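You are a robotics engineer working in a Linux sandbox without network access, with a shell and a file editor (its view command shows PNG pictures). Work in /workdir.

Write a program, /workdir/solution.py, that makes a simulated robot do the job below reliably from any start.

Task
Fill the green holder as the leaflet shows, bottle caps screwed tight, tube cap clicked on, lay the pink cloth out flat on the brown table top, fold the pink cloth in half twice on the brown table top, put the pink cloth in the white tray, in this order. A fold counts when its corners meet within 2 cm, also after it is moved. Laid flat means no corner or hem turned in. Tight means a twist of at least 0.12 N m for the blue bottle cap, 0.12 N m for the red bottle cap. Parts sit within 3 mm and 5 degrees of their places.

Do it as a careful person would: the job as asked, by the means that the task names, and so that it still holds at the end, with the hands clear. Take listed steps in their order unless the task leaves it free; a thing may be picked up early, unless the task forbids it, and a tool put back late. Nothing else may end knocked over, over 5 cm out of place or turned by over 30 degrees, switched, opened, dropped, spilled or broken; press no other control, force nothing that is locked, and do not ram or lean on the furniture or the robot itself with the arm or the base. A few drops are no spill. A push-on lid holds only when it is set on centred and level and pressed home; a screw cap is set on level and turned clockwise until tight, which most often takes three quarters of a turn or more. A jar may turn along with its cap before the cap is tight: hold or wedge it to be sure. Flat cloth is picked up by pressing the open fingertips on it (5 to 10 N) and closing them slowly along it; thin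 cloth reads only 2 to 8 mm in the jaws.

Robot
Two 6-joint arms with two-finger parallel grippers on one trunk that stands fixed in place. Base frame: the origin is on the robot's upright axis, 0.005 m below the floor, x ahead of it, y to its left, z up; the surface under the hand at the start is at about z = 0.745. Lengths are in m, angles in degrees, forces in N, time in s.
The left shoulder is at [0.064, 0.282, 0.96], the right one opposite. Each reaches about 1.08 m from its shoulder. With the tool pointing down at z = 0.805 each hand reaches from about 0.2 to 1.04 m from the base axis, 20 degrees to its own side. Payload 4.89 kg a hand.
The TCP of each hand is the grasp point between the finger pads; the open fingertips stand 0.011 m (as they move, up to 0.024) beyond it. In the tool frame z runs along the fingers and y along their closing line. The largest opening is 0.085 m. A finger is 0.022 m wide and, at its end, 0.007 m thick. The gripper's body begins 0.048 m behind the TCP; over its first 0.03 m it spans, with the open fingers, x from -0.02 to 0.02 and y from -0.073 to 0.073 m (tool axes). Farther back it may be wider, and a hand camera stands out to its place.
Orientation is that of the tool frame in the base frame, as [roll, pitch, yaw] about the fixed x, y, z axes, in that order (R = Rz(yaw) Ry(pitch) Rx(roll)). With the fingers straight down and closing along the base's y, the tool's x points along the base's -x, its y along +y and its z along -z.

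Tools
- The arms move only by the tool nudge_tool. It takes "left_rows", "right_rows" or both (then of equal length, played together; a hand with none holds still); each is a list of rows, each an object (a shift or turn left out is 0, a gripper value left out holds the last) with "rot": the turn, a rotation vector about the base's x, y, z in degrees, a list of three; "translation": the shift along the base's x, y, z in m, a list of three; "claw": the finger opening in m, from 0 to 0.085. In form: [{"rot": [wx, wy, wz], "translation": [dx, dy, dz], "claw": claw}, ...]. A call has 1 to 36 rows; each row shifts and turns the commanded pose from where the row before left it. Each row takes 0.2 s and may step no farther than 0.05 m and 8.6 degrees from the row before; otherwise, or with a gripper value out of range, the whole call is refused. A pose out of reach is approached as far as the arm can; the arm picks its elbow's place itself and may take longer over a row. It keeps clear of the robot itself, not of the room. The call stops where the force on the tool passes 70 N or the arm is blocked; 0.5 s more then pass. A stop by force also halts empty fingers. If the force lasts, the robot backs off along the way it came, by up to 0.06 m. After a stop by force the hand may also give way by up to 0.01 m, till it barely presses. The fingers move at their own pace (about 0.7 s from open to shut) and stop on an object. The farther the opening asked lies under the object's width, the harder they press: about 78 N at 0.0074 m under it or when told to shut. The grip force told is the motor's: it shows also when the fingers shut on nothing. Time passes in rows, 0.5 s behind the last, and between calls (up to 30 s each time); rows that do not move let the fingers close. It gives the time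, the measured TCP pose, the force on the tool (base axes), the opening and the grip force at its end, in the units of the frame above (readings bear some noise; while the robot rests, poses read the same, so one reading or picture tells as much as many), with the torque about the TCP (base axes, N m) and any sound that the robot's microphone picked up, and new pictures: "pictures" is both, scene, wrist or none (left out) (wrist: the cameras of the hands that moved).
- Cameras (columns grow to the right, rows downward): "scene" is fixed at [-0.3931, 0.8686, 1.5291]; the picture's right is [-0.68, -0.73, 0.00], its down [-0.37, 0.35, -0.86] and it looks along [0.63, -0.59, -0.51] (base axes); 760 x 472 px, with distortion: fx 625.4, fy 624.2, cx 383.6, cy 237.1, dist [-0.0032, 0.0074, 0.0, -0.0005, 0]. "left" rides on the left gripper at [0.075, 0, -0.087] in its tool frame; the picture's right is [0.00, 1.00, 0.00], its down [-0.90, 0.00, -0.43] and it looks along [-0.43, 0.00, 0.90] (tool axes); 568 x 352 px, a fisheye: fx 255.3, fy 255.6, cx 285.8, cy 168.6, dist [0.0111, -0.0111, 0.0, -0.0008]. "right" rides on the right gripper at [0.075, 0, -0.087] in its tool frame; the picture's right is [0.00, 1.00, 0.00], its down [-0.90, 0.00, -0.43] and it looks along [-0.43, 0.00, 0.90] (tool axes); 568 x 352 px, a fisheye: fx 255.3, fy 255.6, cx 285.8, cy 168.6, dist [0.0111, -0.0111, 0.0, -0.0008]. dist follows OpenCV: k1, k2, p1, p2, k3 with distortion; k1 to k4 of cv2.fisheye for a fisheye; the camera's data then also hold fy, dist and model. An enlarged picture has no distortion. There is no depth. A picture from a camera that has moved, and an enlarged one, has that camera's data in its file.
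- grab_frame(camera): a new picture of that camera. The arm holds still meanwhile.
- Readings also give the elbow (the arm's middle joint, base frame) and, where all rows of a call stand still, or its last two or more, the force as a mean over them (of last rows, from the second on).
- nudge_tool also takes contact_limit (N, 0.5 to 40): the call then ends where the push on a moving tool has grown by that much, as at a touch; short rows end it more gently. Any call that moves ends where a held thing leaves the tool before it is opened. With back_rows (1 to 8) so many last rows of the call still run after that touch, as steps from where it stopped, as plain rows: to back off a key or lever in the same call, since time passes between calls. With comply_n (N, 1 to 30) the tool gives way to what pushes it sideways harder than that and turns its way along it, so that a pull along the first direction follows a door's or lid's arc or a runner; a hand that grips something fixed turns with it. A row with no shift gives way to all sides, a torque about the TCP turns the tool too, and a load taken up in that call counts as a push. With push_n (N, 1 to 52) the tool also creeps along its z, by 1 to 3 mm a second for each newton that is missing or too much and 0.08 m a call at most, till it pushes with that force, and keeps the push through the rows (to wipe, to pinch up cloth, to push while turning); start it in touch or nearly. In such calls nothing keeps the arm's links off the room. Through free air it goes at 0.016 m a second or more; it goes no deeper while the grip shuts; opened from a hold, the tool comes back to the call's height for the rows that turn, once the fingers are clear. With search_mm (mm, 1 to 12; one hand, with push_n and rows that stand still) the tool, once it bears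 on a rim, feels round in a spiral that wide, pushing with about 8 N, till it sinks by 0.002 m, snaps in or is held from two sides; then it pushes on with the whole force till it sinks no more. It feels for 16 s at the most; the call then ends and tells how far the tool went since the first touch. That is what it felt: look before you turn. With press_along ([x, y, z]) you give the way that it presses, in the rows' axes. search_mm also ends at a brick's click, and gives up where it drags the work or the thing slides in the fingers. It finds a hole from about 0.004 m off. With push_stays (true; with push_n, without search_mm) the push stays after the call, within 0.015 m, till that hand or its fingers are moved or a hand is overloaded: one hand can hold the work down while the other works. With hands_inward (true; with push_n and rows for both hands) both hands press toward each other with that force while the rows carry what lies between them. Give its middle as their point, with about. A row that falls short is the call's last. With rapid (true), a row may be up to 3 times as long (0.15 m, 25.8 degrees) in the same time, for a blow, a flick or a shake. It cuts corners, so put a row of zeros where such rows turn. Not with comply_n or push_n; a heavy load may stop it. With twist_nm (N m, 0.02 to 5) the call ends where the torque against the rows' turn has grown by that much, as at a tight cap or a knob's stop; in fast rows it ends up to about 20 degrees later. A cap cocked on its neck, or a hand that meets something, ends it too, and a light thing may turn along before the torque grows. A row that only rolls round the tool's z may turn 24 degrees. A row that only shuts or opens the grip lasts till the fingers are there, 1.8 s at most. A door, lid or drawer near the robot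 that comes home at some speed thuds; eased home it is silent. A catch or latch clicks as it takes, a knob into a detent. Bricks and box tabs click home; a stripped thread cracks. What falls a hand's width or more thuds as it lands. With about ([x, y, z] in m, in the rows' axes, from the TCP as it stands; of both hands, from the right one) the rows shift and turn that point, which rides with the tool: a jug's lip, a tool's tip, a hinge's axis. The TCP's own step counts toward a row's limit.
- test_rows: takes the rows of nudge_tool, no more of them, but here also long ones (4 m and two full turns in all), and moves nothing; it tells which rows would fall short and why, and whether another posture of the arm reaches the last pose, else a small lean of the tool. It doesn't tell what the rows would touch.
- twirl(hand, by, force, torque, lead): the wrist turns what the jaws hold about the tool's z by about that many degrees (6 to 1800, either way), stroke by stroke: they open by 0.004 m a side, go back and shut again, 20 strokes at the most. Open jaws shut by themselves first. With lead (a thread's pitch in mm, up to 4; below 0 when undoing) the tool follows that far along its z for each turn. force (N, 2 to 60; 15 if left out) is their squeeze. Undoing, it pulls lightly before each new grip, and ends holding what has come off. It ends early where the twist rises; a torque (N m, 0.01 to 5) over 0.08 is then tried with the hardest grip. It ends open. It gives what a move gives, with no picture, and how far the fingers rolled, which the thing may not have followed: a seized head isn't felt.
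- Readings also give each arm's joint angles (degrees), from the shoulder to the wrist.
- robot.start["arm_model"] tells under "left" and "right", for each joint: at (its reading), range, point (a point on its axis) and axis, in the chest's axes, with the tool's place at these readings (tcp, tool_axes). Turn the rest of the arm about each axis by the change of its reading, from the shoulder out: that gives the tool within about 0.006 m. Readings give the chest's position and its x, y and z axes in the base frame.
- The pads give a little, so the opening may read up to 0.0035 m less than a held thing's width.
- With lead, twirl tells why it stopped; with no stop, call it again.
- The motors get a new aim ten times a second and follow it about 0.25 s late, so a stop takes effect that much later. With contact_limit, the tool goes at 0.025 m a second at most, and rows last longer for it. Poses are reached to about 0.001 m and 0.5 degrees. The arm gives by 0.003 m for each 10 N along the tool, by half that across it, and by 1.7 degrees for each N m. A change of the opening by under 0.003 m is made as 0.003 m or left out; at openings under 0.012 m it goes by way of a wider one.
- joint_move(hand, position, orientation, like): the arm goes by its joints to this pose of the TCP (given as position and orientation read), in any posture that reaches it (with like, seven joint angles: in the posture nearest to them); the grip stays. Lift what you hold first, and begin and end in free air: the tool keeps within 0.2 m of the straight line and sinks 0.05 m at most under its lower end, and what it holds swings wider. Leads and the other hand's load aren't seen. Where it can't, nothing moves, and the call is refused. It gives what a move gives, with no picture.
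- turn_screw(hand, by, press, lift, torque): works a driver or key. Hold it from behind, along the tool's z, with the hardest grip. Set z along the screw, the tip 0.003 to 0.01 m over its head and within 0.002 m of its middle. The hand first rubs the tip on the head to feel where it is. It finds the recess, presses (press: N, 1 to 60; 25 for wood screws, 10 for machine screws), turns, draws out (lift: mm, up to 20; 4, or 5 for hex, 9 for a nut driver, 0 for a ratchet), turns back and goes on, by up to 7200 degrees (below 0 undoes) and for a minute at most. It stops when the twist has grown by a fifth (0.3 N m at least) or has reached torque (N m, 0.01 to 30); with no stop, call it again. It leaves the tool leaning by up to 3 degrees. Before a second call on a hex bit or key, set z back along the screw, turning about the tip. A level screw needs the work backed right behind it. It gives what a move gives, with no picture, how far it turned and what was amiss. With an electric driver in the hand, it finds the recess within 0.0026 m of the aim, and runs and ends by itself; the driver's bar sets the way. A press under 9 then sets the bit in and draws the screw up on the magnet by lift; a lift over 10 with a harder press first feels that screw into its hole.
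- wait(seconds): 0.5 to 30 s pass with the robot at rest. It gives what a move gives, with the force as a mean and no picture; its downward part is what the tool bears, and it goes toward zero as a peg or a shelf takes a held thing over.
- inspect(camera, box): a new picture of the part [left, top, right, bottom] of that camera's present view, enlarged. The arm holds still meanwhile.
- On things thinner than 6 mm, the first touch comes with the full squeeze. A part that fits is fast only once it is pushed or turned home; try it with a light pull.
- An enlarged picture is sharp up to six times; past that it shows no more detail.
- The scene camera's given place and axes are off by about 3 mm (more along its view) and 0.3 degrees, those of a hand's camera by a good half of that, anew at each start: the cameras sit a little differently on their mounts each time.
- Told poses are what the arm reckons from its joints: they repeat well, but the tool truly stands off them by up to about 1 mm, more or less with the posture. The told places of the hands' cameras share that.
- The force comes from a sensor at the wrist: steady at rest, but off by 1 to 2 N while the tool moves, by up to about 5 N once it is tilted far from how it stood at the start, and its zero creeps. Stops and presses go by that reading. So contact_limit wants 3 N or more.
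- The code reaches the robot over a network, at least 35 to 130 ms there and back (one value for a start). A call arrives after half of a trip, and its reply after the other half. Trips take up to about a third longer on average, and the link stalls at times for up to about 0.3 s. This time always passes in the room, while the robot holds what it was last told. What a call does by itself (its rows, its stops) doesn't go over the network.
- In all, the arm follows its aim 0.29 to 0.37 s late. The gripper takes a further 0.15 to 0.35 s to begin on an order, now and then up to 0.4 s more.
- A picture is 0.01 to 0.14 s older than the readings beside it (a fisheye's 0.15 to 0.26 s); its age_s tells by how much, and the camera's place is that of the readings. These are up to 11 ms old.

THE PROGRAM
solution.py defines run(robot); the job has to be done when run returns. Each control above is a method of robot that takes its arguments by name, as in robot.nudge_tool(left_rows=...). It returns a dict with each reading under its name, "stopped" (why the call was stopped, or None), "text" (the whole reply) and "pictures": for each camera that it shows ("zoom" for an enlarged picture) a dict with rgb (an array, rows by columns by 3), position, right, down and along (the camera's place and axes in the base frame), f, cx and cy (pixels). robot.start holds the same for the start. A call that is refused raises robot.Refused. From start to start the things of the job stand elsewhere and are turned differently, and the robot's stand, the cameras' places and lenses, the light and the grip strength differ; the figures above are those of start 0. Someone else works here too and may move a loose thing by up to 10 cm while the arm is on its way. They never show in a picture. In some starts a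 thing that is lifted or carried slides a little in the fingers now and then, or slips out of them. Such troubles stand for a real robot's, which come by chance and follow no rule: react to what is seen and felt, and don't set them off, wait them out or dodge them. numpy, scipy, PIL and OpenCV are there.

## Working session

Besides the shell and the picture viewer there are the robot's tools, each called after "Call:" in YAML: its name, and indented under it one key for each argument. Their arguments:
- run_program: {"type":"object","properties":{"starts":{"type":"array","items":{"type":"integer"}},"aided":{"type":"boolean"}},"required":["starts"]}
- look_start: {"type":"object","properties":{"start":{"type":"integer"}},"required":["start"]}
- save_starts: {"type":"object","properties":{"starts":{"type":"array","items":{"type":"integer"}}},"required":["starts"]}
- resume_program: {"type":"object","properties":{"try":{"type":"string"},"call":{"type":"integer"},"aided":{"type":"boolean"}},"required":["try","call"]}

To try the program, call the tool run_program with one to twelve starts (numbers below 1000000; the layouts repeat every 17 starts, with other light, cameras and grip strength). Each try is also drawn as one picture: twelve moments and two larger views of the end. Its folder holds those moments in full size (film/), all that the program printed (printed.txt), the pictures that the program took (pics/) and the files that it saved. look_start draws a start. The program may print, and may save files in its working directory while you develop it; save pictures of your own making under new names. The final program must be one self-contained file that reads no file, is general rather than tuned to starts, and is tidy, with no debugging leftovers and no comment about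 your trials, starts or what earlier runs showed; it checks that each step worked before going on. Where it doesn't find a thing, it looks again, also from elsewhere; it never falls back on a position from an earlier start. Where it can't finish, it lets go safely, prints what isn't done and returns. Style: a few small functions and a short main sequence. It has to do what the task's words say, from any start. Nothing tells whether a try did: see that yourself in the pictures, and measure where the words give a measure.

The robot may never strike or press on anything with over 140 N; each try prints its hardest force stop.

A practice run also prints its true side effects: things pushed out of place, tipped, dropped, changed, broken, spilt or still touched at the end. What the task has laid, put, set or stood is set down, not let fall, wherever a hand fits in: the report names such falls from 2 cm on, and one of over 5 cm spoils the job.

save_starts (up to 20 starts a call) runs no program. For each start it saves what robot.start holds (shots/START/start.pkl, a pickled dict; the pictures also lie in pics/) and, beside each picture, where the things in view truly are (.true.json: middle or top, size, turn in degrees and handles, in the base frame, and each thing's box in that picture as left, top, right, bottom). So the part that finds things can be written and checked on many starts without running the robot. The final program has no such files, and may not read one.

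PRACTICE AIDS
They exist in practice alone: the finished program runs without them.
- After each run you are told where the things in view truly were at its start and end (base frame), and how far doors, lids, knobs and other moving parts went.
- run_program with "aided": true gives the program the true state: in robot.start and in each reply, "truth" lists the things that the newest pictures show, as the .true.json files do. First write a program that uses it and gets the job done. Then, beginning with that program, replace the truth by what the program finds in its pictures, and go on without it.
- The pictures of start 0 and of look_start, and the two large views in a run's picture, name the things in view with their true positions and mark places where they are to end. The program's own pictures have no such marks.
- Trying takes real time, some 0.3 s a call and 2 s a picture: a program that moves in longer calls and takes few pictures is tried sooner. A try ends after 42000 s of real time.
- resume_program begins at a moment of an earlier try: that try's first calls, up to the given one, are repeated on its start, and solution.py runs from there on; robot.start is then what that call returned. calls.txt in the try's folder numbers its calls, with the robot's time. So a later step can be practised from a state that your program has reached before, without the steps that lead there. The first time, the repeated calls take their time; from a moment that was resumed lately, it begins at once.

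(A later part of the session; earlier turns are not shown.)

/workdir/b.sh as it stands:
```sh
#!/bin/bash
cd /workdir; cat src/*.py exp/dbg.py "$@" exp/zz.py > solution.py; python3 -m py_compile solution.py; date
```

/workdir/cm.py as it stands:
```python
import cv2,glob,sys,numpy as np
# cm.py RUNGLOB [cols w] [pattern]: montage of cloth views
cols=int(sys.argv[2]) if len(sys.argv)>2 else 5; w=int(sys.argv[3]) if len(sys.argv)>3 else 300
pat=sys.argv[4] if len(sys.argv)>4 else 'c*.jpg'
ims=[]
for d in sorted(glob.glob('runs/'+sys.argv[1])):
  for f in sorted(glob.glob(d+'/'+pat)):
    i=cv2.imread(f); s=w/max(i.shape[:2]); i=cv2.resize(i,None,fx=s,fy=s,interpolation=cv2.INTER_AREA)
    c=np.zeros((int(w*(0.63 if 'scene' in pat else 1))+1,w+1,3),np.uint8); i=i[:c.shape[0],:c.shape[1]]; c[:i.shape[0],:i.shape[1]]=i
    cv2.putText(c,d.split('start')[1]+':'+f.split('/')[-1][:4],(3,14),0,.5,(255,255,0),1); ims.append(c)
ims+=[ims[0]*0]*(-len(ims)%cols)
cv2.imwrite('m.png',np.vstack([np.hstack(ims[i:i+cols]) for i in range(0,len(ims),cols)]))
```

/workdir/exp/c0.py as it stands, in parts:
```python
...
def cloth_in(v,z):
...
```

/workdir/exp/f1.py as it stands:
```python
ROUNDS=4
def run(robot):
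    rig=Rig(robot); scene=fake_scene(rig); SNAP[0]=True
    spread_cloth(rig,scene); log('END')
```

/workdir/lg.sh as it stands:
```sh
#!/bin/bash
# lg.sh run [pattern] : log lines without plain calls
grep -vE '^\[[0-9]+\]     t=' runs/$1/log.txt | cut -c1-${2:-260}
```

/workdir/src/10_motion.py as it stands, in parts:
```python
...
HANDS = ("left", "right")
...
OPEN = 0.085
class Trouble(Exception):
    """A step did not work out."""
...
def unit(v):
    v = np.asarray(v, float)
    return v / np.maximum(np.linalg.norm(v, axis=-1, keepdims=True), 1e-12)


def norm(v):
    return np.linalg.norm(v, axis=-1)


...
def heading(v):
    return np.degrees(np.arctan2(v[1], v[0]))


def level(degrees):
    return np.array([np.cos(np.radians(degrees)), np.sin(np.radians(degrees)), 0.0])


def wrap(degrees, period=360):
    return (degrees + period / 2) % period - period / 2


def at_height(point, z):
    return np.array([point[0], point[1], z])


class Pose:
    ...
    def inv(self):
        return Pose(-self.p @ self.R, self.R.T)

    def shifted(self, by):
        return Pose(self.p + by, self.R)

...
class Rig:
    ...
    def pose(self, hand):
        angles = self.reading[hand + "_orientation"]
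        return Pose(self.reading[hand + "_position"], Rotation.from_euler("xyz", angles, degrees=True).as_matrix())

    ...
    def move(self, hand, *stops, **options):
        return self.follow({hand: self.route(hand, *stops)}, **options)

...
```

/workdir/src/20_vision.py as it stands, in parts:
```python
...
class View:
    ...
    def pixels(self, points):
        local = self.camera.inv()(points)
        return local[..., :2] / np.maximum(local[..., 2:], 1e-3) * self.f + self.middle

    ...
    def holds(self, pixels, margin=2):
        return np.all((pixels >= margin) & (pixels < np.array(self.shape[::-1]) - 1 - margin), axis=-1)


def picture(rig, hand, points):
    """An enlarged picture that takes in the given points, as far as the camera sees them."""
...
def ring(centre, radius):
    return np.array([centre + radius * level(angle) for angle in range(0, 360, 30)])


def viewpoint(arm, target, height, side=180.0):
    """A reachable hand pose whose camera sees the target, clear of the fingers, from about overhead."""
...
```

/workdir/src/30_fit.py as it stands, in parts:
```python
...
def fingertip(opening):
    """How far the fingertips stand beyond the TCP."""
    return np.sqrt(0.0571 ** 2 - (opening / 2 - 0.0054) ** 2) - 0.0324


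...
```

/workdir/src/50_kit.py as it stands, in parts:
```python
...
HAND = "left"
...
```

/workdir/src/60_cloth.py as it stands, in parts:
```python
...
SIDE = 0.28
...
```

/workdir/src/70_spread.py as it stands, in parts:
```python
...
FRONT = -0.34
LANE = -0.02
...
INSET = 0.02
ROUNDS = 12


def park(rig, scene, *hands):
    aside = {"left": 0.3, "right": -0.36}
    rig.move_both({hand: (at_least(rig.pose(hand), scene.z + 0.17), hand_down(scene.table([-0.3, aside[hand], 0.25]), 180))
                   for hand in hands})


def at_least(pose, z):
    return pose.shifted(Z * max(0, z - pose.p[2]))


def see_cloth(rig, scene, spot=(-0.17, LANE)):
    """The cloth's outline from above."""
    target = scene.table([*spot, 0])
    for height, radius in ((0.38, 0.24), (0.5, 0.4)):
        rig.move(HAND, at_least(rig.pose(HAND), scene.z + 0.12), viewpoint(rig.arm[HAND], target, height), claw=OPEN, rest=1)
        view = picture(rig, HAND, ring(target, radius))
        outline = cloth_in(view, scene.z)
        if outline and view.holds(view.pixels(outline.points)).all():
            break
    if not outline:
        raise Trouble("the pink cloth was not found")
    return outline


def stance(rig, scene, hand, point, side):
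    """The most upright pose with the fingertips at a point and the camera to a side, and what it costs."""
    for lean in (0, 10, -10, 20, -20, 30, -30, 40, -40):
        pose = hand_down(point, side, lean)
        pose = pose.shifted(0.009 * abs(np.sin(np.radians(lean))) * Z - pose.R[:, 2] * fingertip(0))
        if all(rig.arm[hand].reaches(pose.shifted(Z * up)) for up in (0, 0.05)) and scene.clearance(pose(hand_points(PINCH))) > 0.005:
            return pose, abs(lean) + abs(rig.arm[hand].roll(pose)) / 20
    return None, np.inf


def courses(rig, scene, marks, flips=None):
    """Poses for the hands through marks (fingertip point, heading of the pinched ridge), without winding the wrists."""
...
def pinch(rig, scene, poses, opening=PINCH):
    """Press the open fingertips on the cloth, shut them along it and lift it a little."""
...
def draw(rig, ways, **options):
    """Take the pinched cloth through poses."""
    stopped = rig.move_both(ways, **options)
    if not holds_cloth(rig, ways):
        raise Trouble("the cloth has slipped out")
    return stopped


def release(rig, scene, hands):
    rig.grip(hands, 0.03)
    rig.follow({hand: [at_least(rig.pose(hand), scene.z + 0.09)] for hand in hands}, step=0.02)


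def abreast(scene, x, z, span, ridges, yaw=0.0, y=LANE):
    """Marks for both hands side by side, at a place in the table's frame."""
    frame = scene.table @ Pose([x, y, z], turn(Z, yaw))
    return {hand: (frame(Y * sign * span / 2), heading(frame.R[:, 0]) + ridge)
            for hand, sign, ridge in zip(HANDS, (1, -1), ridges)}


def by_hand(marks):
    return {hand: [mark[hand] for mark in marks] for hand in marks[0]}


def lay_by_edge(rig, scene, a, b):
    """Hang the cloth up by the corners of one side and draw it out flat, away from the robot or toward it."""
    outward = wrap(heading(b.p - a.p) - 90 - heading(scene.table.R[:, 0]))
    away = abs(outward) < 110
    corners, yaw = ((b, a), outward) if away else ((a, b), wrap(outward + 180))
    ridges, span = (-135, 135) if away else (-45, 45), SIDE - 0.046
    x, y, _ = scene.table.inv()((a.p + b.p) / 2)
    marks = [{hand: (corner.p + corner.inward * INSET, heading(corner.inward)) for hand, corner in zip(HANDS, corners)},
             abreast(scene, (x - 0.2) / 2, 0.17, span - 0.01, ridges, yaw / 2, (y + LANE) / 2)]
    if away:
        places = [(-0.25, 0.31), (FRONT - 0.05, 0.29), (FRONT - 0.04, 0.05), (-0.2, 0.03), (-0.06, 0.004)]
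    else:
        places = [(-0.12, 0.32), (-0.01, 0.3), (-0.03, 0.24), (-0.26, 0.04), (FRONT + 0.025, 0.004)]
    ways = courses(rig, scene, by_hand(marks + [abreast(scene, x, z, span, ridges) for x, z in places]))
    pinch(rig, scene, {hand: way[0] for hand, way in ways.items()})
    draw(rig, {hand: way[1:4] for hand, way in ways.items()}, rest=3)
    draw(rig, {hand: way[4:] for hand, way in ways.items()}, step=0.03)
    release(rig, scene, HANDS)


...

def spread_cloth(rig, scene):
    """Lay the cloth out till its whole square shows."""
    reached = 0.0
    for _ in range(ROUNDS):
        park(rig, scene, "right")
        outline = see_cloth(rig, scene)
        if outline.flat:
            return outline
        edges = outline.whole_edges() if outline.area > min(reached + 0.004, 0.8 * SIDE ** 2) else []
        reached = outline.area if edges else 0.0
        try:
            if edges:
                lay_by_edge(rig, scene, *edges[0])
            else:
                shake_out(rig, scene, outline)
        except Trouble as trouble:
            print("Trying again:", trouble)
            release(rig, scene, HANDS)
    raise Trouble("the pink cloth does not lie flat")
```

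```bash
cd /workdir; ./lg.sh 022_start5 300; python3 cm.py '022*' 4 400; ls runs/022_start5/pics | head -40
```

```text
[0] TABLE array([ 0.8291, -0.0883,  0.749 ]) -3.0000000000000004
[3] OUTLINE v 0 area 0.321 edges [] [([-0.005, -0.089], 88, 1.9, [88, 92]), ([0.012, 0.007], 102, 0.4, [21, 21]), ([-0.097, -0.084], 140, 0.5, [90, 92]), ([0.023, 0.045], 129, 0.9, [21, 27])]
[3] CLOTH  [[-0.042, 0.094, 0.001], [0.008, 0.009, 0.008], [-0.008, -0.087, 0.001], [-0.105, 0.056, 0.017]] 0.28 0.8
[3] >> shake_out
[7] PINCH [('right', 0.0021, [0.3, 0.0, -0.3], 55, 0)]
[8] DRAW [('right', 0.0021, [0.2, -0.4, -0.1], 0.0005)]
[9] DRAW [('right', 0.0021, [-0.1, 0.1, 0.4], 0.001)]
[11] OUTLINE v 1 area 0.44 edges [] [([-0.146, -0.305], 98, 0.7, [186, 80]), ([-0.275, -0.03], 100, 1.5, [148, 43]), ([-0.226, -0.289], 125, 0.7, [78, 116]), ([-0.148, -0.091], 134, 0.7, [40, 55]), ([-0.207, -0.012], 30, 1.7, [21, 54])]
[13] OUTLINE v 2 area 0.466 edges [] [([-0.276, -0.031], 96, 2.3, [144, 43]), ([-0.15, -0.09], 138, 0.5, [34, 52]), ([-0.206, -0.017], 41, 4.2, [21, 50]), ([-0.097, -0.125], 47, 10.3, [21, 265]), ([-0.17, -0.384], 12, 8.7, [21, 21])]
[13] CLOTH  [[-0.208, -0.011, 0.019], [-0.101, -0.115, 0.039], [-0.179, -0.366, 0.058], [-0.209, -0.179, 0.006]] 0.39 0.807
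[16] PINCH [('left', 0.0021, [0.3, -0.4, -1.1], 56, 0)]
[17] DRAW [('left', 0.0021, [0.3, -0.3, -0.6], 0.0007), ('right', 0.0021, [0.0, -0.2, 0.0], 0.0006)]
[18] DRAW [('left', 0.0021, [-0.4, 0.0, -0.2], 0.001), ('right', 0.0021, [-0.6, -0.5, 0.5], 0.0009)]
[23] OUTLINE v 3 area 0.635 edges [0.289] [([-0.098, 0.209], 96, 1.0, [287, 75]), ([-0.282, -0.014], 98, 1.7, [295, 288]), ([-0.058, -0.209], 42, 3.7, [142, 296])]
[23] CLOTH  [[-0.104, 0.194, 0.033], [-0.228, 0.038, 0.001], [-0.062, -0.199, 0.017], [-0.28, -0.012, 0.001]] 0.56 0.782
[23] >> lay_by_edge
[23] PRINT Trying again: the hands cannot get at the cloth
[28] OUTLINE v 4 area 0.635 edges [0.289] [([-0.098, 0.209], 95, 1.0, [288, 74]), ([-0.282, -0.014], 96, 2.3, [293, 289]), ([-0.058, -0.204], 40, 5.3, [142, 294])]
[28] CLOTH  [[-0.104, 0.194, 0.033], [-0.228, 0.038, 0.001], [-0.062, -0.199, 0.017], [-0.28, -0.012, 0.001]] 0.56 0.782
[28] >> shake_out
[29] PRINT Trying again: the hands cannot get at the cloth
[34] OUTLINE v 5 area 0.636 edges [0.289] [([-0.098, 0.209], 96, 1.3, [288, 75]), ([-0.282, -0.014], 96, 2.4, [295, 288]), ([-0.057, -0.205], 42, 4.1, [144, 296])]
[34] CLOTH  [[-0.104, 0.194, 0.033], [-0.228, 0.038, 0.001], [-0.062, -0.199, 0.017], [-0.28, -0.012, 0.001]] 0.56 0.782
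[34] >> lay_by_edge
[34] PRINT Trying again: the hands cannot get at the cloth
[36] CRASH Traceback (most recent call last):
  File "solution.py", line 1336, in run
    try: _run(robot)
         ~~~~^^^^^^^
  File "solution.py", line 1333, in run
    spread_cloth(rig,scene); log('END')
    ~~~~~~~~~~~~^^^^^^^^^^^
  File "solution.py", line 1240, in spread_cloth
    raise Trouble("the pink cloth does not lie flat")
<run_path>.Trouble: the pink cloth does not lie flat

000_left.json
000_left.png
000_right.json
000_right.png
000_scene.json
000_scene.png
003_zoom.json
003_zoom.png
011_scene.json
011_scene.png
012_scene.json
012_scene.png
014_zoom.json
014_zoom.png
016_zoom.json
016_zoom.png
023_scene.json
023_scene.png
024_scene.json
024_scene.png
030_zoom.json
030_zoom.png
036_zoom.json
036_zoom.png
044_zoom.json
044_zoom.png
```

View /workdir/m.png

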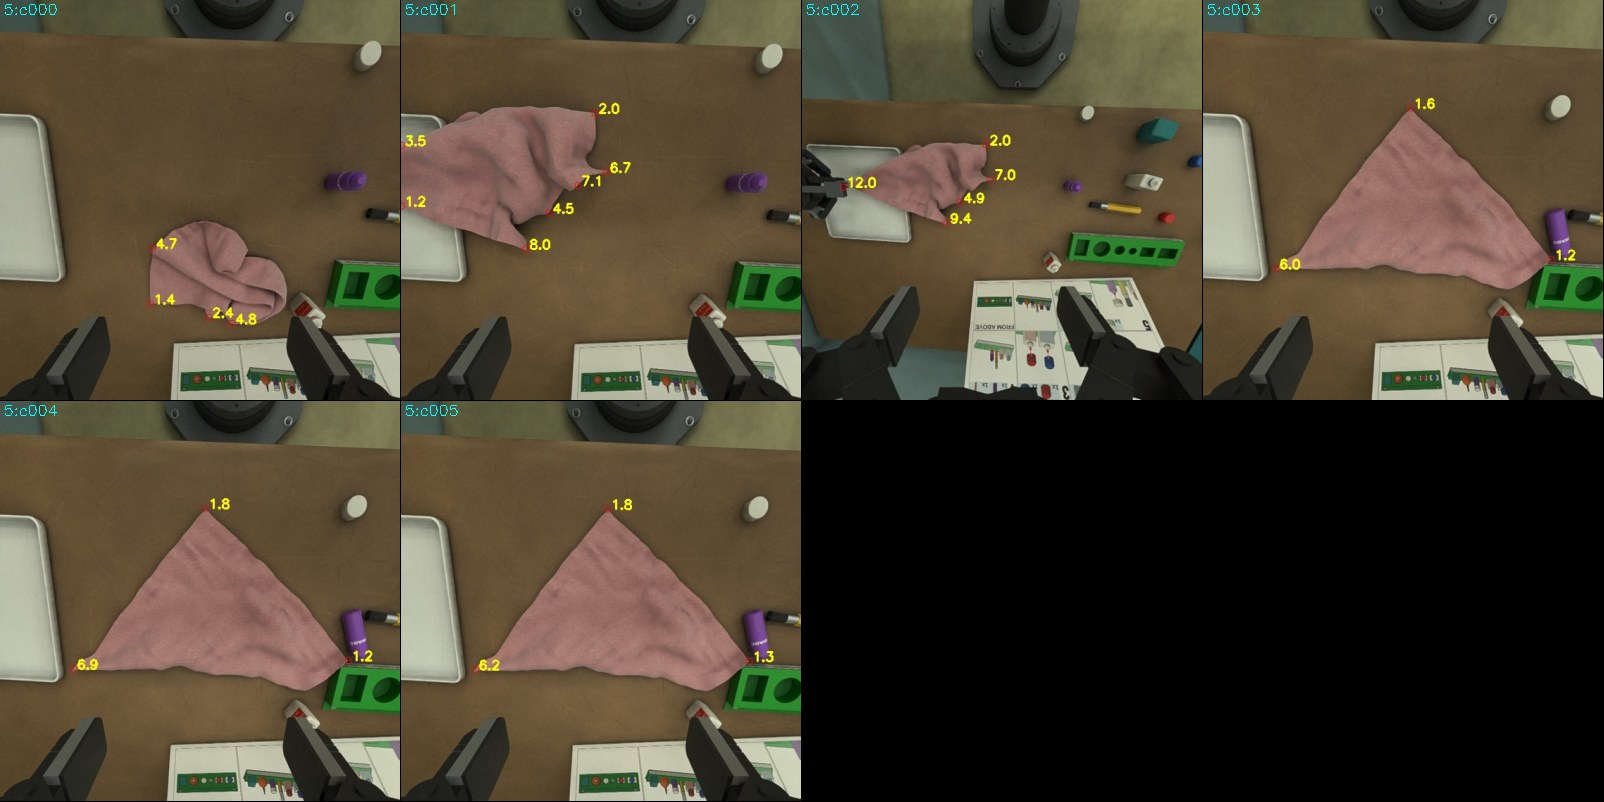

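```bash
cd /workdir; python3 - <<'E'
p='src/70_spread.py'; s=open(p).read()
a=s.index('def see_cloth'); b=s.index('def stance')
s=s[:a]+'''def see_cloth(rig, scene, whole=True):
    """The cloth's outline from above."""
    target = scene.table([-0.17, LANE, 0])
    for height, radius in ((0.38, 0.25), (0.5, 0.45)):
        rig.move(HAND, at_least(rig.pose(HAND), scene.z + 0.12), viewpoint(rig.arm[HAND], target, height), claw=OPEN, rest=1)
        view = picture(rig, HAND, ring(target, radius))
        outline = cloth_in(view, scene.z)
        if outline and (not whole or view.holds(view.pixels(outline.points)).all()):
            break
    if not outline:
        raise Trouble("the pink cloth was not found")
    return outline


'''+s[b:]
a=s.index('def lay_by_edge'); b=s.index('def spread_cloth')
s=s[:a]+'''def lay_out(rig, scene, grasp, ridges, places, span, yaw=0.0, y=LANE, flips=None):
    """Lift the cloth by two points, pull it taut between them and draw it through places (x, z) onto the table."""
    ends = np.array([point for point, _ in grasp.values()])
    slack = min(norm(ends[0] - ends[1]), span) - 0.03
    middle = (scene.table.inv()(ends.mean(axis=0)) + [places[0][0], y, 0]) / 2
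    marks = [grasp, abreast(scene, *middle[:2], 0.17, slack, ridges, yaw / 2), abreast(scene, places[0][0], y, places[0][1], slack, ridges)]
    ways = courses(rig, scene, by_hand(marks + [abreast(scene, x, y, z, span, ridges) for x, z in places]), flips)
    pinch(rig, scene, {hand: way[0] for hand, way in ways.items() if hand not in (flips or {})})
    draw(rig, {hand: way[1:3] for hand, way in ways.items()})
    draw(rig, {hand: way[3:4] for hand, way in ways.items()}, step=0.004, contact_limit=3)
    short = {hand: rig.pose(hand).p - way[3].p + unit(way[2].p - way[3].p) * 0.004 for hand, way in ways.items()}
    draw(rig, {hand: [pose.shifted(short[hand]) for pose in way[4:]] for hand, way in ways.items()}, step=0.03)
    release(rig, scene, HANDS)


def lay_by_edge(rig, scene, a, b):
    """Lay the cloth out by the corners of one side: up over the table's edge, or toward the robot."""
    outward = wrap(heading(b.p - a.p) - 90 - heading(scene.table.R[:, 0]))
    grasp = lambda *corners: {hand: (c.p + c.inward * INSET, heading(c.inward)) for hand, c in zip(HANDS, corners)}
    if abs(outward) < 110:
        lay_out(rig, scene, grasp(b, a), (-135, 135), OVER_EDGE, SIDE - 0.02, outward)
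    else:
        lay_out(rig, scene, grasp(a, b), (-45, 45), TOWARD_ROBOT, SIDE - 0.02, wrap(outward + 180))


def shake_out(rig, scene, outline):
    """Hang the cloth up by one corner, take it again near the lowest one and lay it down as a smooth triangle."""
    corner, along = outline.corners[0], heading(scene.table.R[:, 1])
    park(rig, scene, "left")
    marks = [(scene.table([-0.18, y, z]), along) for y, z in ((LANE + 0.03, 0.42), (LANE - 0.33, 0.04))]
    first, *way = courses(rig, scene, {"right": [(corner.p + corner.inward * INSET, heading(corner.inward))] + marks})["right"]
    pinch(rig, scene, {"right": first})
    draw(rig, {"right": way[:1]}, rest=4)
    draw(rig, {"right": way[1:]}, step=0.03)
    held = rig.pose("right")
    tip = max(see_cloth(rig, scene, whole=False).corners, key=lambda corner: norm(corner.p - held.p))
    run = max(tip.runs, key=len)
    point = run[min(len(run) - 15, 80)]
    inward = unit(at_height(held.p - point, 0))
    grasp = {"left": (point + inward * INSET, heading(inward)), "right": (held(Z * fingertip(0)), along)}
    lay_out(rig, scene, grasp, (-90, 90), OVER_EDGE, 0.34, y=LANE - 0.05, flips={"right": [180 * (held.R[:, 0] @ level(along) < 0)]})


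'''+s[b:]
s=s.replace("def abreast(scene, x, z, span, ridges, yaw=0.0, y=LANE):","def abreast(scene, x, y, z, span, ridges, yaw=0.0):")
s=s.replace("ROUNDS = 12\n","""ROUNDS = 12
OVER_EDGE = ((-0.25, 0.3), (FRONT - 0.06, 0.28), (FRONT - 0.05, 0.05), (-0.2, 0.035), (-0.1, 0.035), (-0.06, 0.004))
TOWARD_ROBOT = ((-0.12, 0.31), (-0.01, 0.3), (-0.03, 0.24), (-0.26, 0.04), (FRONT + 0.025, 0.004))
""")
open(p,'w').write(s)
E
./b.sh exp/c0.py exp/f1.py
```

```text
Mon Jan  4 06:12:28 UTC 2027
```

Call:
run_program:
  starts: [5,6,8]
  aided: true

```text
start 5: the program ran to its end; ended at 194 s after 75 calls; force stops 0; side effects: wk tray was pushed out of place; picture: runs/023_start5/film.png
truly, at the start (base frame, m): cleaner dropper bottle middle [0.627, 0.224, 0.79], turned -103.0 degrees; anti-static dropper bottle middle [0.814, 0.061, 0.79], turned 144.0 degrees; yellow dusting brush middle [0.683, 0.193, 0.756], turned 83.0 degrees; purple swab tube middle [0.636, 0.083, 0.785], turned -5.0 degrees; orange dust blower middle [0.741, 0.437, 0.795], turned -173.0 degrees; teal polishing block middle [0.536, 0.228, 0.775], turned 164.0 degrees; blue bottle cap middle [0.587, 0.334, 0.761], turned 125.0 degrees; red bottle cap middle [0.704, 0.309, 0.761], turned 167.0 degrees; white tube cap middle [0.5, 0.098, 0.757], turned -20.0 degrees; pink cloth middle [0.777, -0.052, 0.767], its own corners [[0.792, 0.008, 0.75], [0.838, -0.08, 0.757], [0.817, -0.175, 0.75], [0.727, -0.027, 0.766]], 28% lying open; brown table top top [0.827, -0.087, 0.75], turned -93.0 degrees; tray top [0.662, -0.41, 0.753], turned -93.0 degrees; white tray middle [0.662, -0.41, 0.759], turned -93.0 degrees; wiping kit leaflet middle [0.973, 0.076, 0.882], turned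 -86.0 degrees
truly, at the end (base frame, m): cleaner dropper bottle middle [0.627, 0.224, 0.79], turned -103.0 degrees; anti-static dropper bottle middle [0.814, 0.061, 0.79], turned 144.0 degrees; yellow dusting brush middle [0.683, 0.193, 0.756], turned 83.0 degrees; purple swab tube middle [0.636, 0.083, 0.786], turned -5.0 degrees; orange dust blower middle [0.741, 0.437, 0.795], turned -173.0 degrees; teal polishing block middle [0.536, 0.228, 0.775], turned 164.0 degrees; blue bottle cap middle [0.587, 0.334, 0.761], turned 125.0 degrees; red bottle cap middle [0.704, 0.309, 0.761], turned 167.0 degrees; white tube cap middle [0.51, 0.1, 0.757], turned 13.0 degrees; pink cloth middle [0.716, -0.124, 0.756], its own corners [[0.621, -0.092, 0.769], [0.736, 0.074, 0.76], [0.565, -0.159, 0.75], [0.757, -0.318, 0.779]], 53% lying open; brown table top top [0.827, -0.087, 0.75], turned -93.0 degrees; tray top [0.714, -0.406, 0.753], turned -99.0 degrees; white tray middle [0.714, -0.406, 0.759], turned -99.0 degrees; wiping kit leaflet middle [0.973, 0.076, 0.882], turned -86.0 degrees

start 6: the program ran to its end; ended at 42 s after 24 calls; force stops 0; side effects: none; picture: runs/023_start6/film.png
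truly, at the start (base frame, m): cleaner dropper bottle middle [0.67, 0.203, 0.782], turned 97.0 degrees; anti-static dropper bottle middle [0.816, 0.439, 0.782], turned -89.0 degrees; yellow dusting brush middle [0.547, 0.352, 0.749], turned 97.0 degrees; purple swab tube middle [0.564, 0.139, 0.778], turned 50.0 degrees; orange dust blower middle [0.686, 0.34, 0.788], turned -91.0 degrees; teal polishing block middle [0.764, 0.09, 0.768], turned 157.0 degrees; blue bottle cap middle [0.662, 0.407, 0.753], turned 69.0 degrees; red bottle cap middle [0.668, 0.279, 0.753], turned 72.0 degrees; white tube cap middle [0.581, 0.185, 0.75], turned 121.0 degrees; pink cloth middle [0.791, -0.087, 0.758], its own corners [[0.814, -0.033, 0.742], [0.85, -0.124, 0.742], [0.829, -0.207, 0.742], [0.733, -0.062, 0.744]], 29% lying open; brown table top top [0.805, -0.058, 0.742], turned -96.0 degrees; tray top [0.62, -0.369, 0.746], turned -96.0 degrees; white tray middle [0.62, -0.369, 0.752], turned -96.0 degrees
truly, at the end (base frame, m): cleaner dropper bottle middle [0.67, 0.203, 0.782], turned 97.0 degrees; anti-static dropper bottle middle [0.816, 0.439, 0.782], turned -89.0 degrees; yellow dusting brush middle [0.547, 0.352, 0.749], turned 97.0 degrees; purple swab tube middle [0.564, 0.139, 0.778], turned 50.0 degrees; orange dust blower middle [0.686, 0.34, 0.788], turned -91.0 degrees; teal polishing block middle [0.764, 0.09, 0.768], turned 157.0 degrees; blue bottle cap middle [0.662, 0.407, 0.753], turned 69.0 degrees; red bottle cap middle [0.668, 0.279, 0.753], turned 72.0 degrees; white tube cap middle [0.581, 0.185, 0.75], turned 121.0 degrees; pink cloth middle [0.791, -0.087, 0.758], its own corners [[0.814, -0.033, 0.742], [0.85, -0.124, 0.742], [0.829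, -0.207, 0.742], [0.733, -0.062, 0.744]], 29% lying open; brown table top top [0.805, -0.058, 0.742], turned -96.0 degrees; tray top [0.62, -0.369, 0.746], turned -96.0 degrees; white tray middle [0.62, -0.369, 0.752], turned -96.0 degrees
Trying again: the hands cannot get at the cloth
Trying again: the hands cannot get at the cloth
Trying again: the hands cannot get at the cloth
Trying again: the hands cannot get at the cloth

start 8: the program ran to its end; ended at 221 s after 75 calls; force stops 0; side effects: none; picture: runs/023_start8/film.png
truly, at the start (base frame, m): cleaner dropper bottle middle [0.732, 0.073, 0.774], turned -70.0 degrees; anti-static dropper bottle middle [0.767, 0.514, 0.774], turned -53.0 degrees; yellow dusting brush middle [0.629, 0.345, 0.74], turned 110.0 degrees; purple swab tube middle [0.772, 0.32, 0.769], turned 56.0 degrees; orange dust blower middle [0.867, 0.063, 0.779], turned -68.0 degrees; teal polishing block middle [0.673, 0.159, 0.759], turned 173.0 degrees; blue bottle cap middle [0.818, 0.45, 0.745], turned -14.0 degrees; red bottle cap middle [0.72, 0.384, 0.745], turned -108.0 degrees; white tube cap middle [0.751, 0.208, 0.741], turned 5.0 degrees; pink cloth middle [0.871, -0.081, 0.751], its own corners [[0.851, -0.015, 0.734], [0.938, -0.081, 0.738], [0.973, -0.178, 0.734], [0.787, -0.093, 0.734]], 32% lying open; tray top [0.822, -0.358, 0.737], turned -87.0 degrees; white tray middle [0.822, -0.358, 0.743], turned -87.0 degrees
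truly, at the end (base frame, m): cleaner dropper bottle middle [0.778, 0.099, 0.745], turned -59.0 degrees; anti-static dropper bottle middle [0.767, 0.514, 0.774], turned -53.0 degrees; yellow dusting brush middle [0.629, 0.345, 0.74], turned 110.0 degrees; purple swab tube middle [0.772, 0.32, 0.769], turned 56.0 degrees; orange dust blower middle [0.847, 0.061, 0.752], turned -60.0 degrees; teal polishing block middle [0.673, 0.159, 0.759], turned 173.0 degrees; blue bottle cap middle [0.818, 0.45, 0.745], turned -14.0 degrees; red bottle cap middle [0.72, 0.384, 0.745], turned -108.0 degrees; white tube cap middle [0.751, 0.208, 0.741], turned 5.0 degrees; pink cloth middle [0.753, -0.036, 0.747], its own corners [[0.79, -0.117, 0.734], [0.639, -0.188, 0.735], [0.624, 0.084, 0.757], [0.835, 0.095, 0.737]], 59% lying open; brown table top top [0.953, -0.02, 0.733], turned -87.0 degrees; tray top [0.835, -0.356, 0.737], turned -88.0 degrees; white tray middle [0.835, -0.356, 0.743], turned -88.0 degrees
```

```bash
cd /workdir; for d in runs/023*; do echo $d; ./lg.sh ${d#runs/} 170 | grep -v '^  '; done; python3 cm.py '023*' 6 290
```

```text
runs/023_start5
[0] TABLE array([ 0.8291, -0.0883,  0.749 ]) -3.0000000000000004
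[3] OUTLINE v 0 area 0.323 edges [] [([-0.005, -0.09], 86, 1.9, [88, 92]), ([0.013, 0.006], 101, 0.1, [21, 21]), ([-0.096, -0.085], 142, 0.4, [90, 92]), ([0.023, 0.043], 
[3] CLOTH  [[-0.042, 0.094, 0.001], [0.008, 0.009, 0.008], [-0.008, -0.087, 0.001], [-0.105, 0.056, 0.017]] 0.28 0.8
[3] >> shake_out
[7] PINCH [('right', 0.0023, [0.0, -0.2, -0.4], 56, 0)]
[8] DRAW [('right', 0.0021, [0.2, -0.2, -0.5], 0.0005)]
[9] DRAW [('right', 0.0021, [0.5, 0.2, 0.3], 0.0011)]
[11] OUTLINE v 1 area 0.481 edges [] [([-0.138, -0.319], 108, 0.2, [207, 64]), ([-0.098, -0.018], 109, 2.2, [27, 73]), ([-0.262, -0.169], 120, 1.8, [152, 135]), ([-0.2, -
[11] CLOTH  [[-0.121, -0.024, 0.001], [-0.115, -0.151, 0.001], [-0.179, -0.367, 0.056], [-0.207, -0.171, 0.004]] 0.4 0.808
[14] PINCH [('left', 0.0021, [0.5, -0.3, -1.3], 82, 0)]
[15] DRAW [('left', 0.0021, [0.4, -0.3, -0.9], 0.0009), ('right', 0.0021, [0.2, 0.1, -0.1], 0.0003)]
[16] DRAW [('left', 0.0021, [0.3, -1.9, -0.8], 0.0137), ('right', 0.0021, [-0.3, 2.1, 0.1], 0.0128)]
[17] DRAW [('left', 0.0021, [-1.4, -0.7, 6.1], 0.0034), ('right', 0.0023, [-9.0, 1.4, 33.4], 0.0155)]
[22] OUTLINE v 2 area 0.483 edges [] [([-0.232, -0.031], 100, 1.8, [287, 198]), ([-0.076, 0.151], 75, 0.5, [21, 320]), ([-0.044, -0.248], 27, 10.3, [320, 290]), ([-0.11, 
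[22] CLOTH  [[-0.119, 0.138, 0.025], [-0.232, -0.03, 0.001], [-0.055, -0.232, 0.034], [-0.226, -0.021, 0.002]] 0.44 0.795
[22] >> shake_out
[26] PINCH [('right', 0.0016, [0.5, -0.3, -0.3], 17, 0)]
[27] DRAW [('right', 0.0016, [0.5, -0.5, -0.5], 0.0007)]
[28] DRAW [('right', 0.0016, [0.2, -0.1, 0.1], 0.0008)]
[30] OUTLINE v 3 area 0.592 edges [] [([-0.135, -0.319], 103, 0.2, [127, 143]), ([-0.167, 0.007], 75, 3.0, [118, 143]), ([-0.088, -0.114], 122, 1.3, [141, 78]), ([-0.267,
[30] CLOTH  [[-0.198, -0.197, 0.001], [-0.168, 0.006, 0.002], [-0.223, -0.158, 0.005], [-0.178, -0.364, 0.048]] 0.54 0.801
[33] PINCH [('left', 0.0016, [0.5, 0.3, -1.0], 70, 0)]
[34] DRAW [('left', 0.0016, [0.6, -0.5, -1.2], 0.0009), ('right', 0.0016, [0.4, -0.6, 0.2], 0.0006)]
[35] DRAW [('left', 0.0016, [0.4, -1.7, -0.8], 0.001), ('right', 0.0016, [0.5, 1.3, 0.0], 0.0011)]
[36] DRAW [('left', 0.0016, [-0.2, -0.6, -0.1], 0.0009), ('right', 0.0016, [-8.3, 0.7, 35.9], 0.0171)]
[41] OUTLINE v 4 area 0.675 edges [0.28] [([-0.279, -0.072], 81, 2.9, [219, 277]), ([-0.119, 0.158], 77, 4.0, [276, 82]), ([-0.048, 0.112], 117, 2.7, [80, 320]), ([-0.053
[41] CLOTH  [[-0.277, -0.069, 0.003], [-0.119, 0.155, 0.002], [-0.207, -0.011, 0.001], [-0.06, -0.243, 0.021]] 0.58 0.779
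[41] >> lay_by_edge
[44] PINCH [('left', 0.0021, [-1.5, -2.6, -1.3], 60, 0), ('right', 0.0021, [2.2, 2.1, -0.2], 14, 0)]
[45] DRAW [('left', 0.0021, [-0.2, -0.1, -1.1], 0.0016), ('right', 0.0021, [0.1, -0.5, -0.6], 0.0018)]
[46] DRAW [('left', 0.0021, [0.2, -2.6, -0.7], 0.0038), ('right', 0.0021, [0.0, 2.1, -0.3], 0.0037)]
[47] DRAW [('left', 0.0021, [0.9, -0.5, 0.1], 0.0012), ('right', 0.0021, [0.1, -0.3, -0.4], 0.0012)]
[52] OUTLINE v 5 area 1.013 edges [] [([-0.048, -0.185], 81, 2.4, [300, 264]), ([-0.034, 0.116], 75, 3.3, [248, 300]), ([-0.324, 0.122], 61, 6.5, [21, 40]), ([-0.33, -0.1
[52] CLOTH  [[-0.325, -0.149, 0.027], [-0.324, 0.119, 0.004], [-0.041, 0.113, 0.01], [-0.049, -0.177, 0.004]] 0.88 0.776
[52] >> shake_out
[56] PINCH [('right', 0.0029, [0.0, -0.1, -0.3], 64, 0)]
[57] DRAW [('right', 0.0029, [-0.2, -0.4, -0.6], 0.0011)]
[58] DRAW [('right', 0.0029, [-0.2, -0.2, 0.0], 0.0013)]
[60] OUTLINE v 6 area 0.715 edges [] [([-0.169, 0.036], 76, 3.0, [149, 42]), ([-0.269, -0.289], 133, 0.6, [156, 230]), ([-0.118, -0.321], 130, 1.3, [28, 153])]
[60] CLOTH  [[-0.202, -0.185, 0.001], [-0.173, 0.033, 0.002], [-0.177, -0.192, 0.002], [-0.181, -0.358, 0.041]] 0.63 0.803
[63] PINCH [('left', 0.0016, [0.4, 0.0, -1.8], 50, 0)]
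[64] DRAW [('left', 0.0016, [0.9, -0.3, -1.4], 0.0012), ('right', 0.0029, [0.1, -0.1, 0.2], 0.0015)]
[65] DRAW [('left', 0.0016, [-0.1, -1.3, -1.1], 0.0009), ('right', 0.0029, [-0.4, 1.2, -0.1], 0.0007)]
[66] DRAW [('left', 0.0021, [-0.7, -0.7, 1.1], 0.0012), ('right', 0.0029, [-3.3, 1.5, 8.6], 0.0038)]
[68] CRASH Traceback (most recent call last):
<run_path>.Trouble: the pink cloth does not lie flat

runs/023_start6
[0] TABLE array([ 0.8037, -0.0565,  0.742 ]) -6.000000000000001
[3] OUTLINE v 0 area 0.344 edges [] [([0.046, -0.15], 85, 2.0, [70, 97]), ([-0.112, -0.085], 118, 1.9, [92, 81]), ([-0.052, -0.153], 130, 0.9, [94, 90]), ([-0.076, -0.015
[3] CLOTH  [[0.008, 0.024, 0.0], [0.053, -0.062, 0.0], [0.041, -0.147, 0.0], [-0.07, -0.013, 0.002]] 0.29 0.791
[3] >> shake_out
[4] PRINT Trying again: the hands cannot get at the cloth
[9] OUTLINE v 1 area 0.346 edges [] [([0.047, -0.15], 84, 2.3, [70, 97]), ([0.081, -0.026], 107, 2.8, [23, 26]), ([-0.112, -0.085], 119, 2.4, [92, 82]), ([-0.075, -0.014]
[9] CLOTH  [[0.008, 0.024, 0.0], [0.053, -0.062, 0.0], [0.041, -0.147, 0.0], [-0.07, -0.013, 0.002]] 0.29 0.791
[9] >> shake_out
[10] PRINT Trying again: the hands cannot get at the cloth
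[15] OUTLINE v 2 area 0.343 edges [] [([0.045, -0.15], 83, 1.9, [71, 96]), ([-0.113, -0.085], 117, 2.5, [93, 81]), ([0.078, -0.026], 116, 1.5, [21, 29]), ([-0.077, -0.014
[15] CLOTH  [[0.008, 0.024, 0.0], [0.053, -0.062, 0.0], [0.041, -0.147, 0.0], [-0.07, -0.013, 0.002]] 0.29 0.791
[15] >> shake_out
[16] PRINT Trying again: the hands cannot get at the cloth
[21] OUTLINE v 3 area 0.346 edges [] [([0.047, -0.151], 82, 2.0, [73, 97]), ([-0.111, -0.085], 118, 1.8, [93, 84]), ([0.081, -0.027], 106, 2.9, [23, 25]), ([-0.051, -0.15
[21] CLOTH  [[0.008, 0.024, 0.0], [0.053, -0.062, 0.0], [0.041, -0.147, 0.0], [-0.07, -0.013, 0.002]] 0.29 0.791
[21] >> shake_out
[22] PRINT Trying again: the hands cannot get at the cloth
[24] CRASH Traceback (most recent call last):
<run_path>.Trouble: the pink cloth does not lie flat

runs/023_start8
[0] TABLE array([ 0.9545, -0.0206,  0.733 ]) 3.0000000000000004
[3] OUTLINE v 0 area 0.358 edges [] [([0.008, -0.158], 89, 1.6, [86, 114]), ([-0.113, 0.037], 110, 3.2, [98, 73]), ([-0.196, -0.069], 111, 2.8, [159, 35]), ([-0.018, -0.0
[3] CLOTH  [[-0.103, 0.011, 0.001], [-0.02, -0.059, 0.005], [0.01, -0.158, 0.001], [-0.171, -0.064, 0.001]] 0.32 0.787
[3] >> shake_out
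[7] PINCH [('right', 0.002, [0.2, 0.0, -0.6], 29, 10)]
[8] DRAW [('right', 0.002, [0.3, 0.8, -1.8], 0.0014)]
[9] DRAW [('right', 0.002, [0.3, 0.2, -0.4], 0.0016)]
[11] OUTLINE v 1 area 0.385 edges [] [([-0.146, -0.33], 87, 0.1, [232, 54]), ([-0.114, -0.048], 98, 1.6, [90, 86]), ([-0.258, -0.157], 108, 2.8, [66, 82]), ([-0.195, -0.3
[11] CLOTH  [[-0.142, -0.075, 0.001], [-0.214, -0.147, 0.001], [-0.179, -0.372, 0.055], [-0.225, -0.157, 0.008]] 0.33 0.788
[14] PINCH [('left', 0.0032, [-0.3, 0.0, -0.7], 58, 0)]
[15] DRAW [('left', 0.0032, [0.2, 0.0, -0.7], 0.0007), ('right', 0.002, [0.0, 0.2, -1.0], 0.0008)]
[16] DRAW [('left', 0.0032, [-0.1, -2.0, -0.8], 0.0372), ('right', 0.002, [0.4, 1.6, -0.1], 0.0381)]
[17] DRAW [('left', 0.0032, [-1.7, -1.5, 3.9], 0.0018), ('right', 0.002, [0.2, 1.4, -0.2], 0.0013)]
[22] OUTLINE v 2 area 0.278 edges [] [([-0.166, -0.007], 84, 2.3, [41, 59]), ([-0.062, 0.102], 105, 3.3, [30, 30]), ([-0.06, -0.222], 43, 6.5, [104, 108])]
[22] CLOTH  [[-0.162, -0.005, 0.001], [-0.089, 0.011, 0.021], [-0.063, -0.217, 0.015], [-0.132, 0.049, 0.013]] 0.23 0.766
[22] >> shake_out
[26] PINCH [('right', 0.002, [0.8, -0.6, -0.6], -35, 0)]
[27] DRAW [('right', 0.002, [0.6, 1.1, -1.5], 0.0012)]
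[28] DRAW [('right', 0.002, [0.7, 0.0, -0.1], 0.0011)]
[30] OUTLINE v 3 area 0.322 edges [] [([-0.136, -0.335], 93, 1.2, [158, 63]), ([-0.194, -0.311], 116, 0.3, [61, 106]), ([-0.251, -0.177], 113, 2.2, [48, 45]), ([-0.12, -0
[30] CLOTH  [[-0.18, -0.365, 0.055], [-0.14, -0.163, 0.001], [-0.118, -0.073, 0.004], [-0.175, -0.105, 0.005]] 0.26 0.799
[33] PINCH [('left', 0.0029, [0.1, 0.4, -0.4], 53, 0)]
[34] DRAW [('left', 0.0029, [0.5, -0.2, 0.0], 0.0006), ('right', 0.002, [0.6, 0.3, -0.8], 0.0006)]
[35] DRAW [('left', 0.0029, [0.3, -1.6, 0.2], 0.0529), ('right', 0.002, [0.4, 2.2, -0.3], 0.0514)]
[36] DRAW [('left', 0.0029, [-0.1, -0.4, 0.9], 0.0007), ('right', 0.002, [0.1, 0.3, 0.1], 0.0008)]
[41] OUTLINE v 4 area 0.618 edges [] [([-0.186, -0.189], 95, 1.3, [21, 68]), ([-0.312, 0.05], 101, 3.5, [34, 21]), ([-0.037, -0.17], 101, 4.1, [177, 21]), ([-0.048, 0.069
[41] CLOTH  [[-0.018, -0.183, 0.016], [-0.303, -0.175, 0.001], [-0.293, 0.02, 0.001], [-0.049, 0.067, 0.001]] 0.72 0.763
[41] >> shake_out
[45] PINCH [('right', 0.0017, [1.2, -0.4, -1.3], -41, 0)]
[46] DRAW [('right', 0.0017, [0.7, 0.7, -2.4], 0.0006)]
[47] DRAW [('right', 0.0017, [0.9, 0.0, 0.1], 0.001)]
[49] OUTLINE v 5 area 0.444 edges [0.291] [([-0.107, -0.347], 91, 0.5, [150, 139]), ([-0.272, -0.108], 105, 1.2, [193, 116]), ([-0.134, -0.058], 87, 3.3, [24, 46]), ([-0.
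[49] CLOTH  [[-0.165, -0.31, 0.008], [-0.168, -0.335, 0.005], [-0.153, -0.118, 0.001], [-0.139, -0.059, 0.004]] 0.43 0.788
[52] PINCH [('left', 0.0029, [0.8, -0.5, -0.1], 74, 20)]
[53] DRAW [('left', 0.0029, [0.2, 0.4, -0.1], 0.0005), ('right', 0.0017, [0.8, -0.4, -1.1], 0.0006)]
[54] DRAW [('left', 0.0029, [0.2, -2.0, 0.1], 0.0269), ('right', 0.0017, [0.5, 2.3, -0.6], 0.0262)]
[55] DRAW [('left', 0.0029, [-1.3, -0.9, 4.0], 0.0034), ('right', 0.0017, [-15.5, 0.3, 28.4], 0.0153)]
[60] OUTLINE v 6 area 0.804 edges [0.265] [([-0.16, -0.266], 93, 0.6, [61, 264]), ([-0.285, -0.032], 101, 3.4, [265, 264]), ([-0.06, 0.108], 82, 4.3, [263, 52])]
[60] CLOTH  [[-0.114, -0.125, 0.001], [-0.162, -0.26, 0.015], [-0.282, -0.032, 0.007], [-0.069, 0.107, 0.017]] 0.69 0.76
[60] >> lay_by_edge
[63] PINCH [('left', 0.0023, [0.4, 0.0, -0.2], -19, 0), ('right', 0.002, [0.8, 0.2, -0.8], -67, 0)]
[64] DRAW [('left', 0.0023, [0.6, 0.0, -0.6], 0.0005), ('right', 0.002, [0.9, 0.0, -1.2], 0.0004)]
[65] DRAW [('left', 0.0023, [0.8, -2.7, -0.2], 0.0019), ('right', 0.002, [0.4, 3.0, -0.6], 0.0005)]
[66] DRAW [('left', 0.0023, [1.0, -0.4, 0.7], 0.0013), ('right', 0.002, [0.7, 0.7, -0.6], 0.0009)]
[68] CRASH Traceback (most recent call last):
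<run_path>.Trouble: the pink cloth does not lie flat
```

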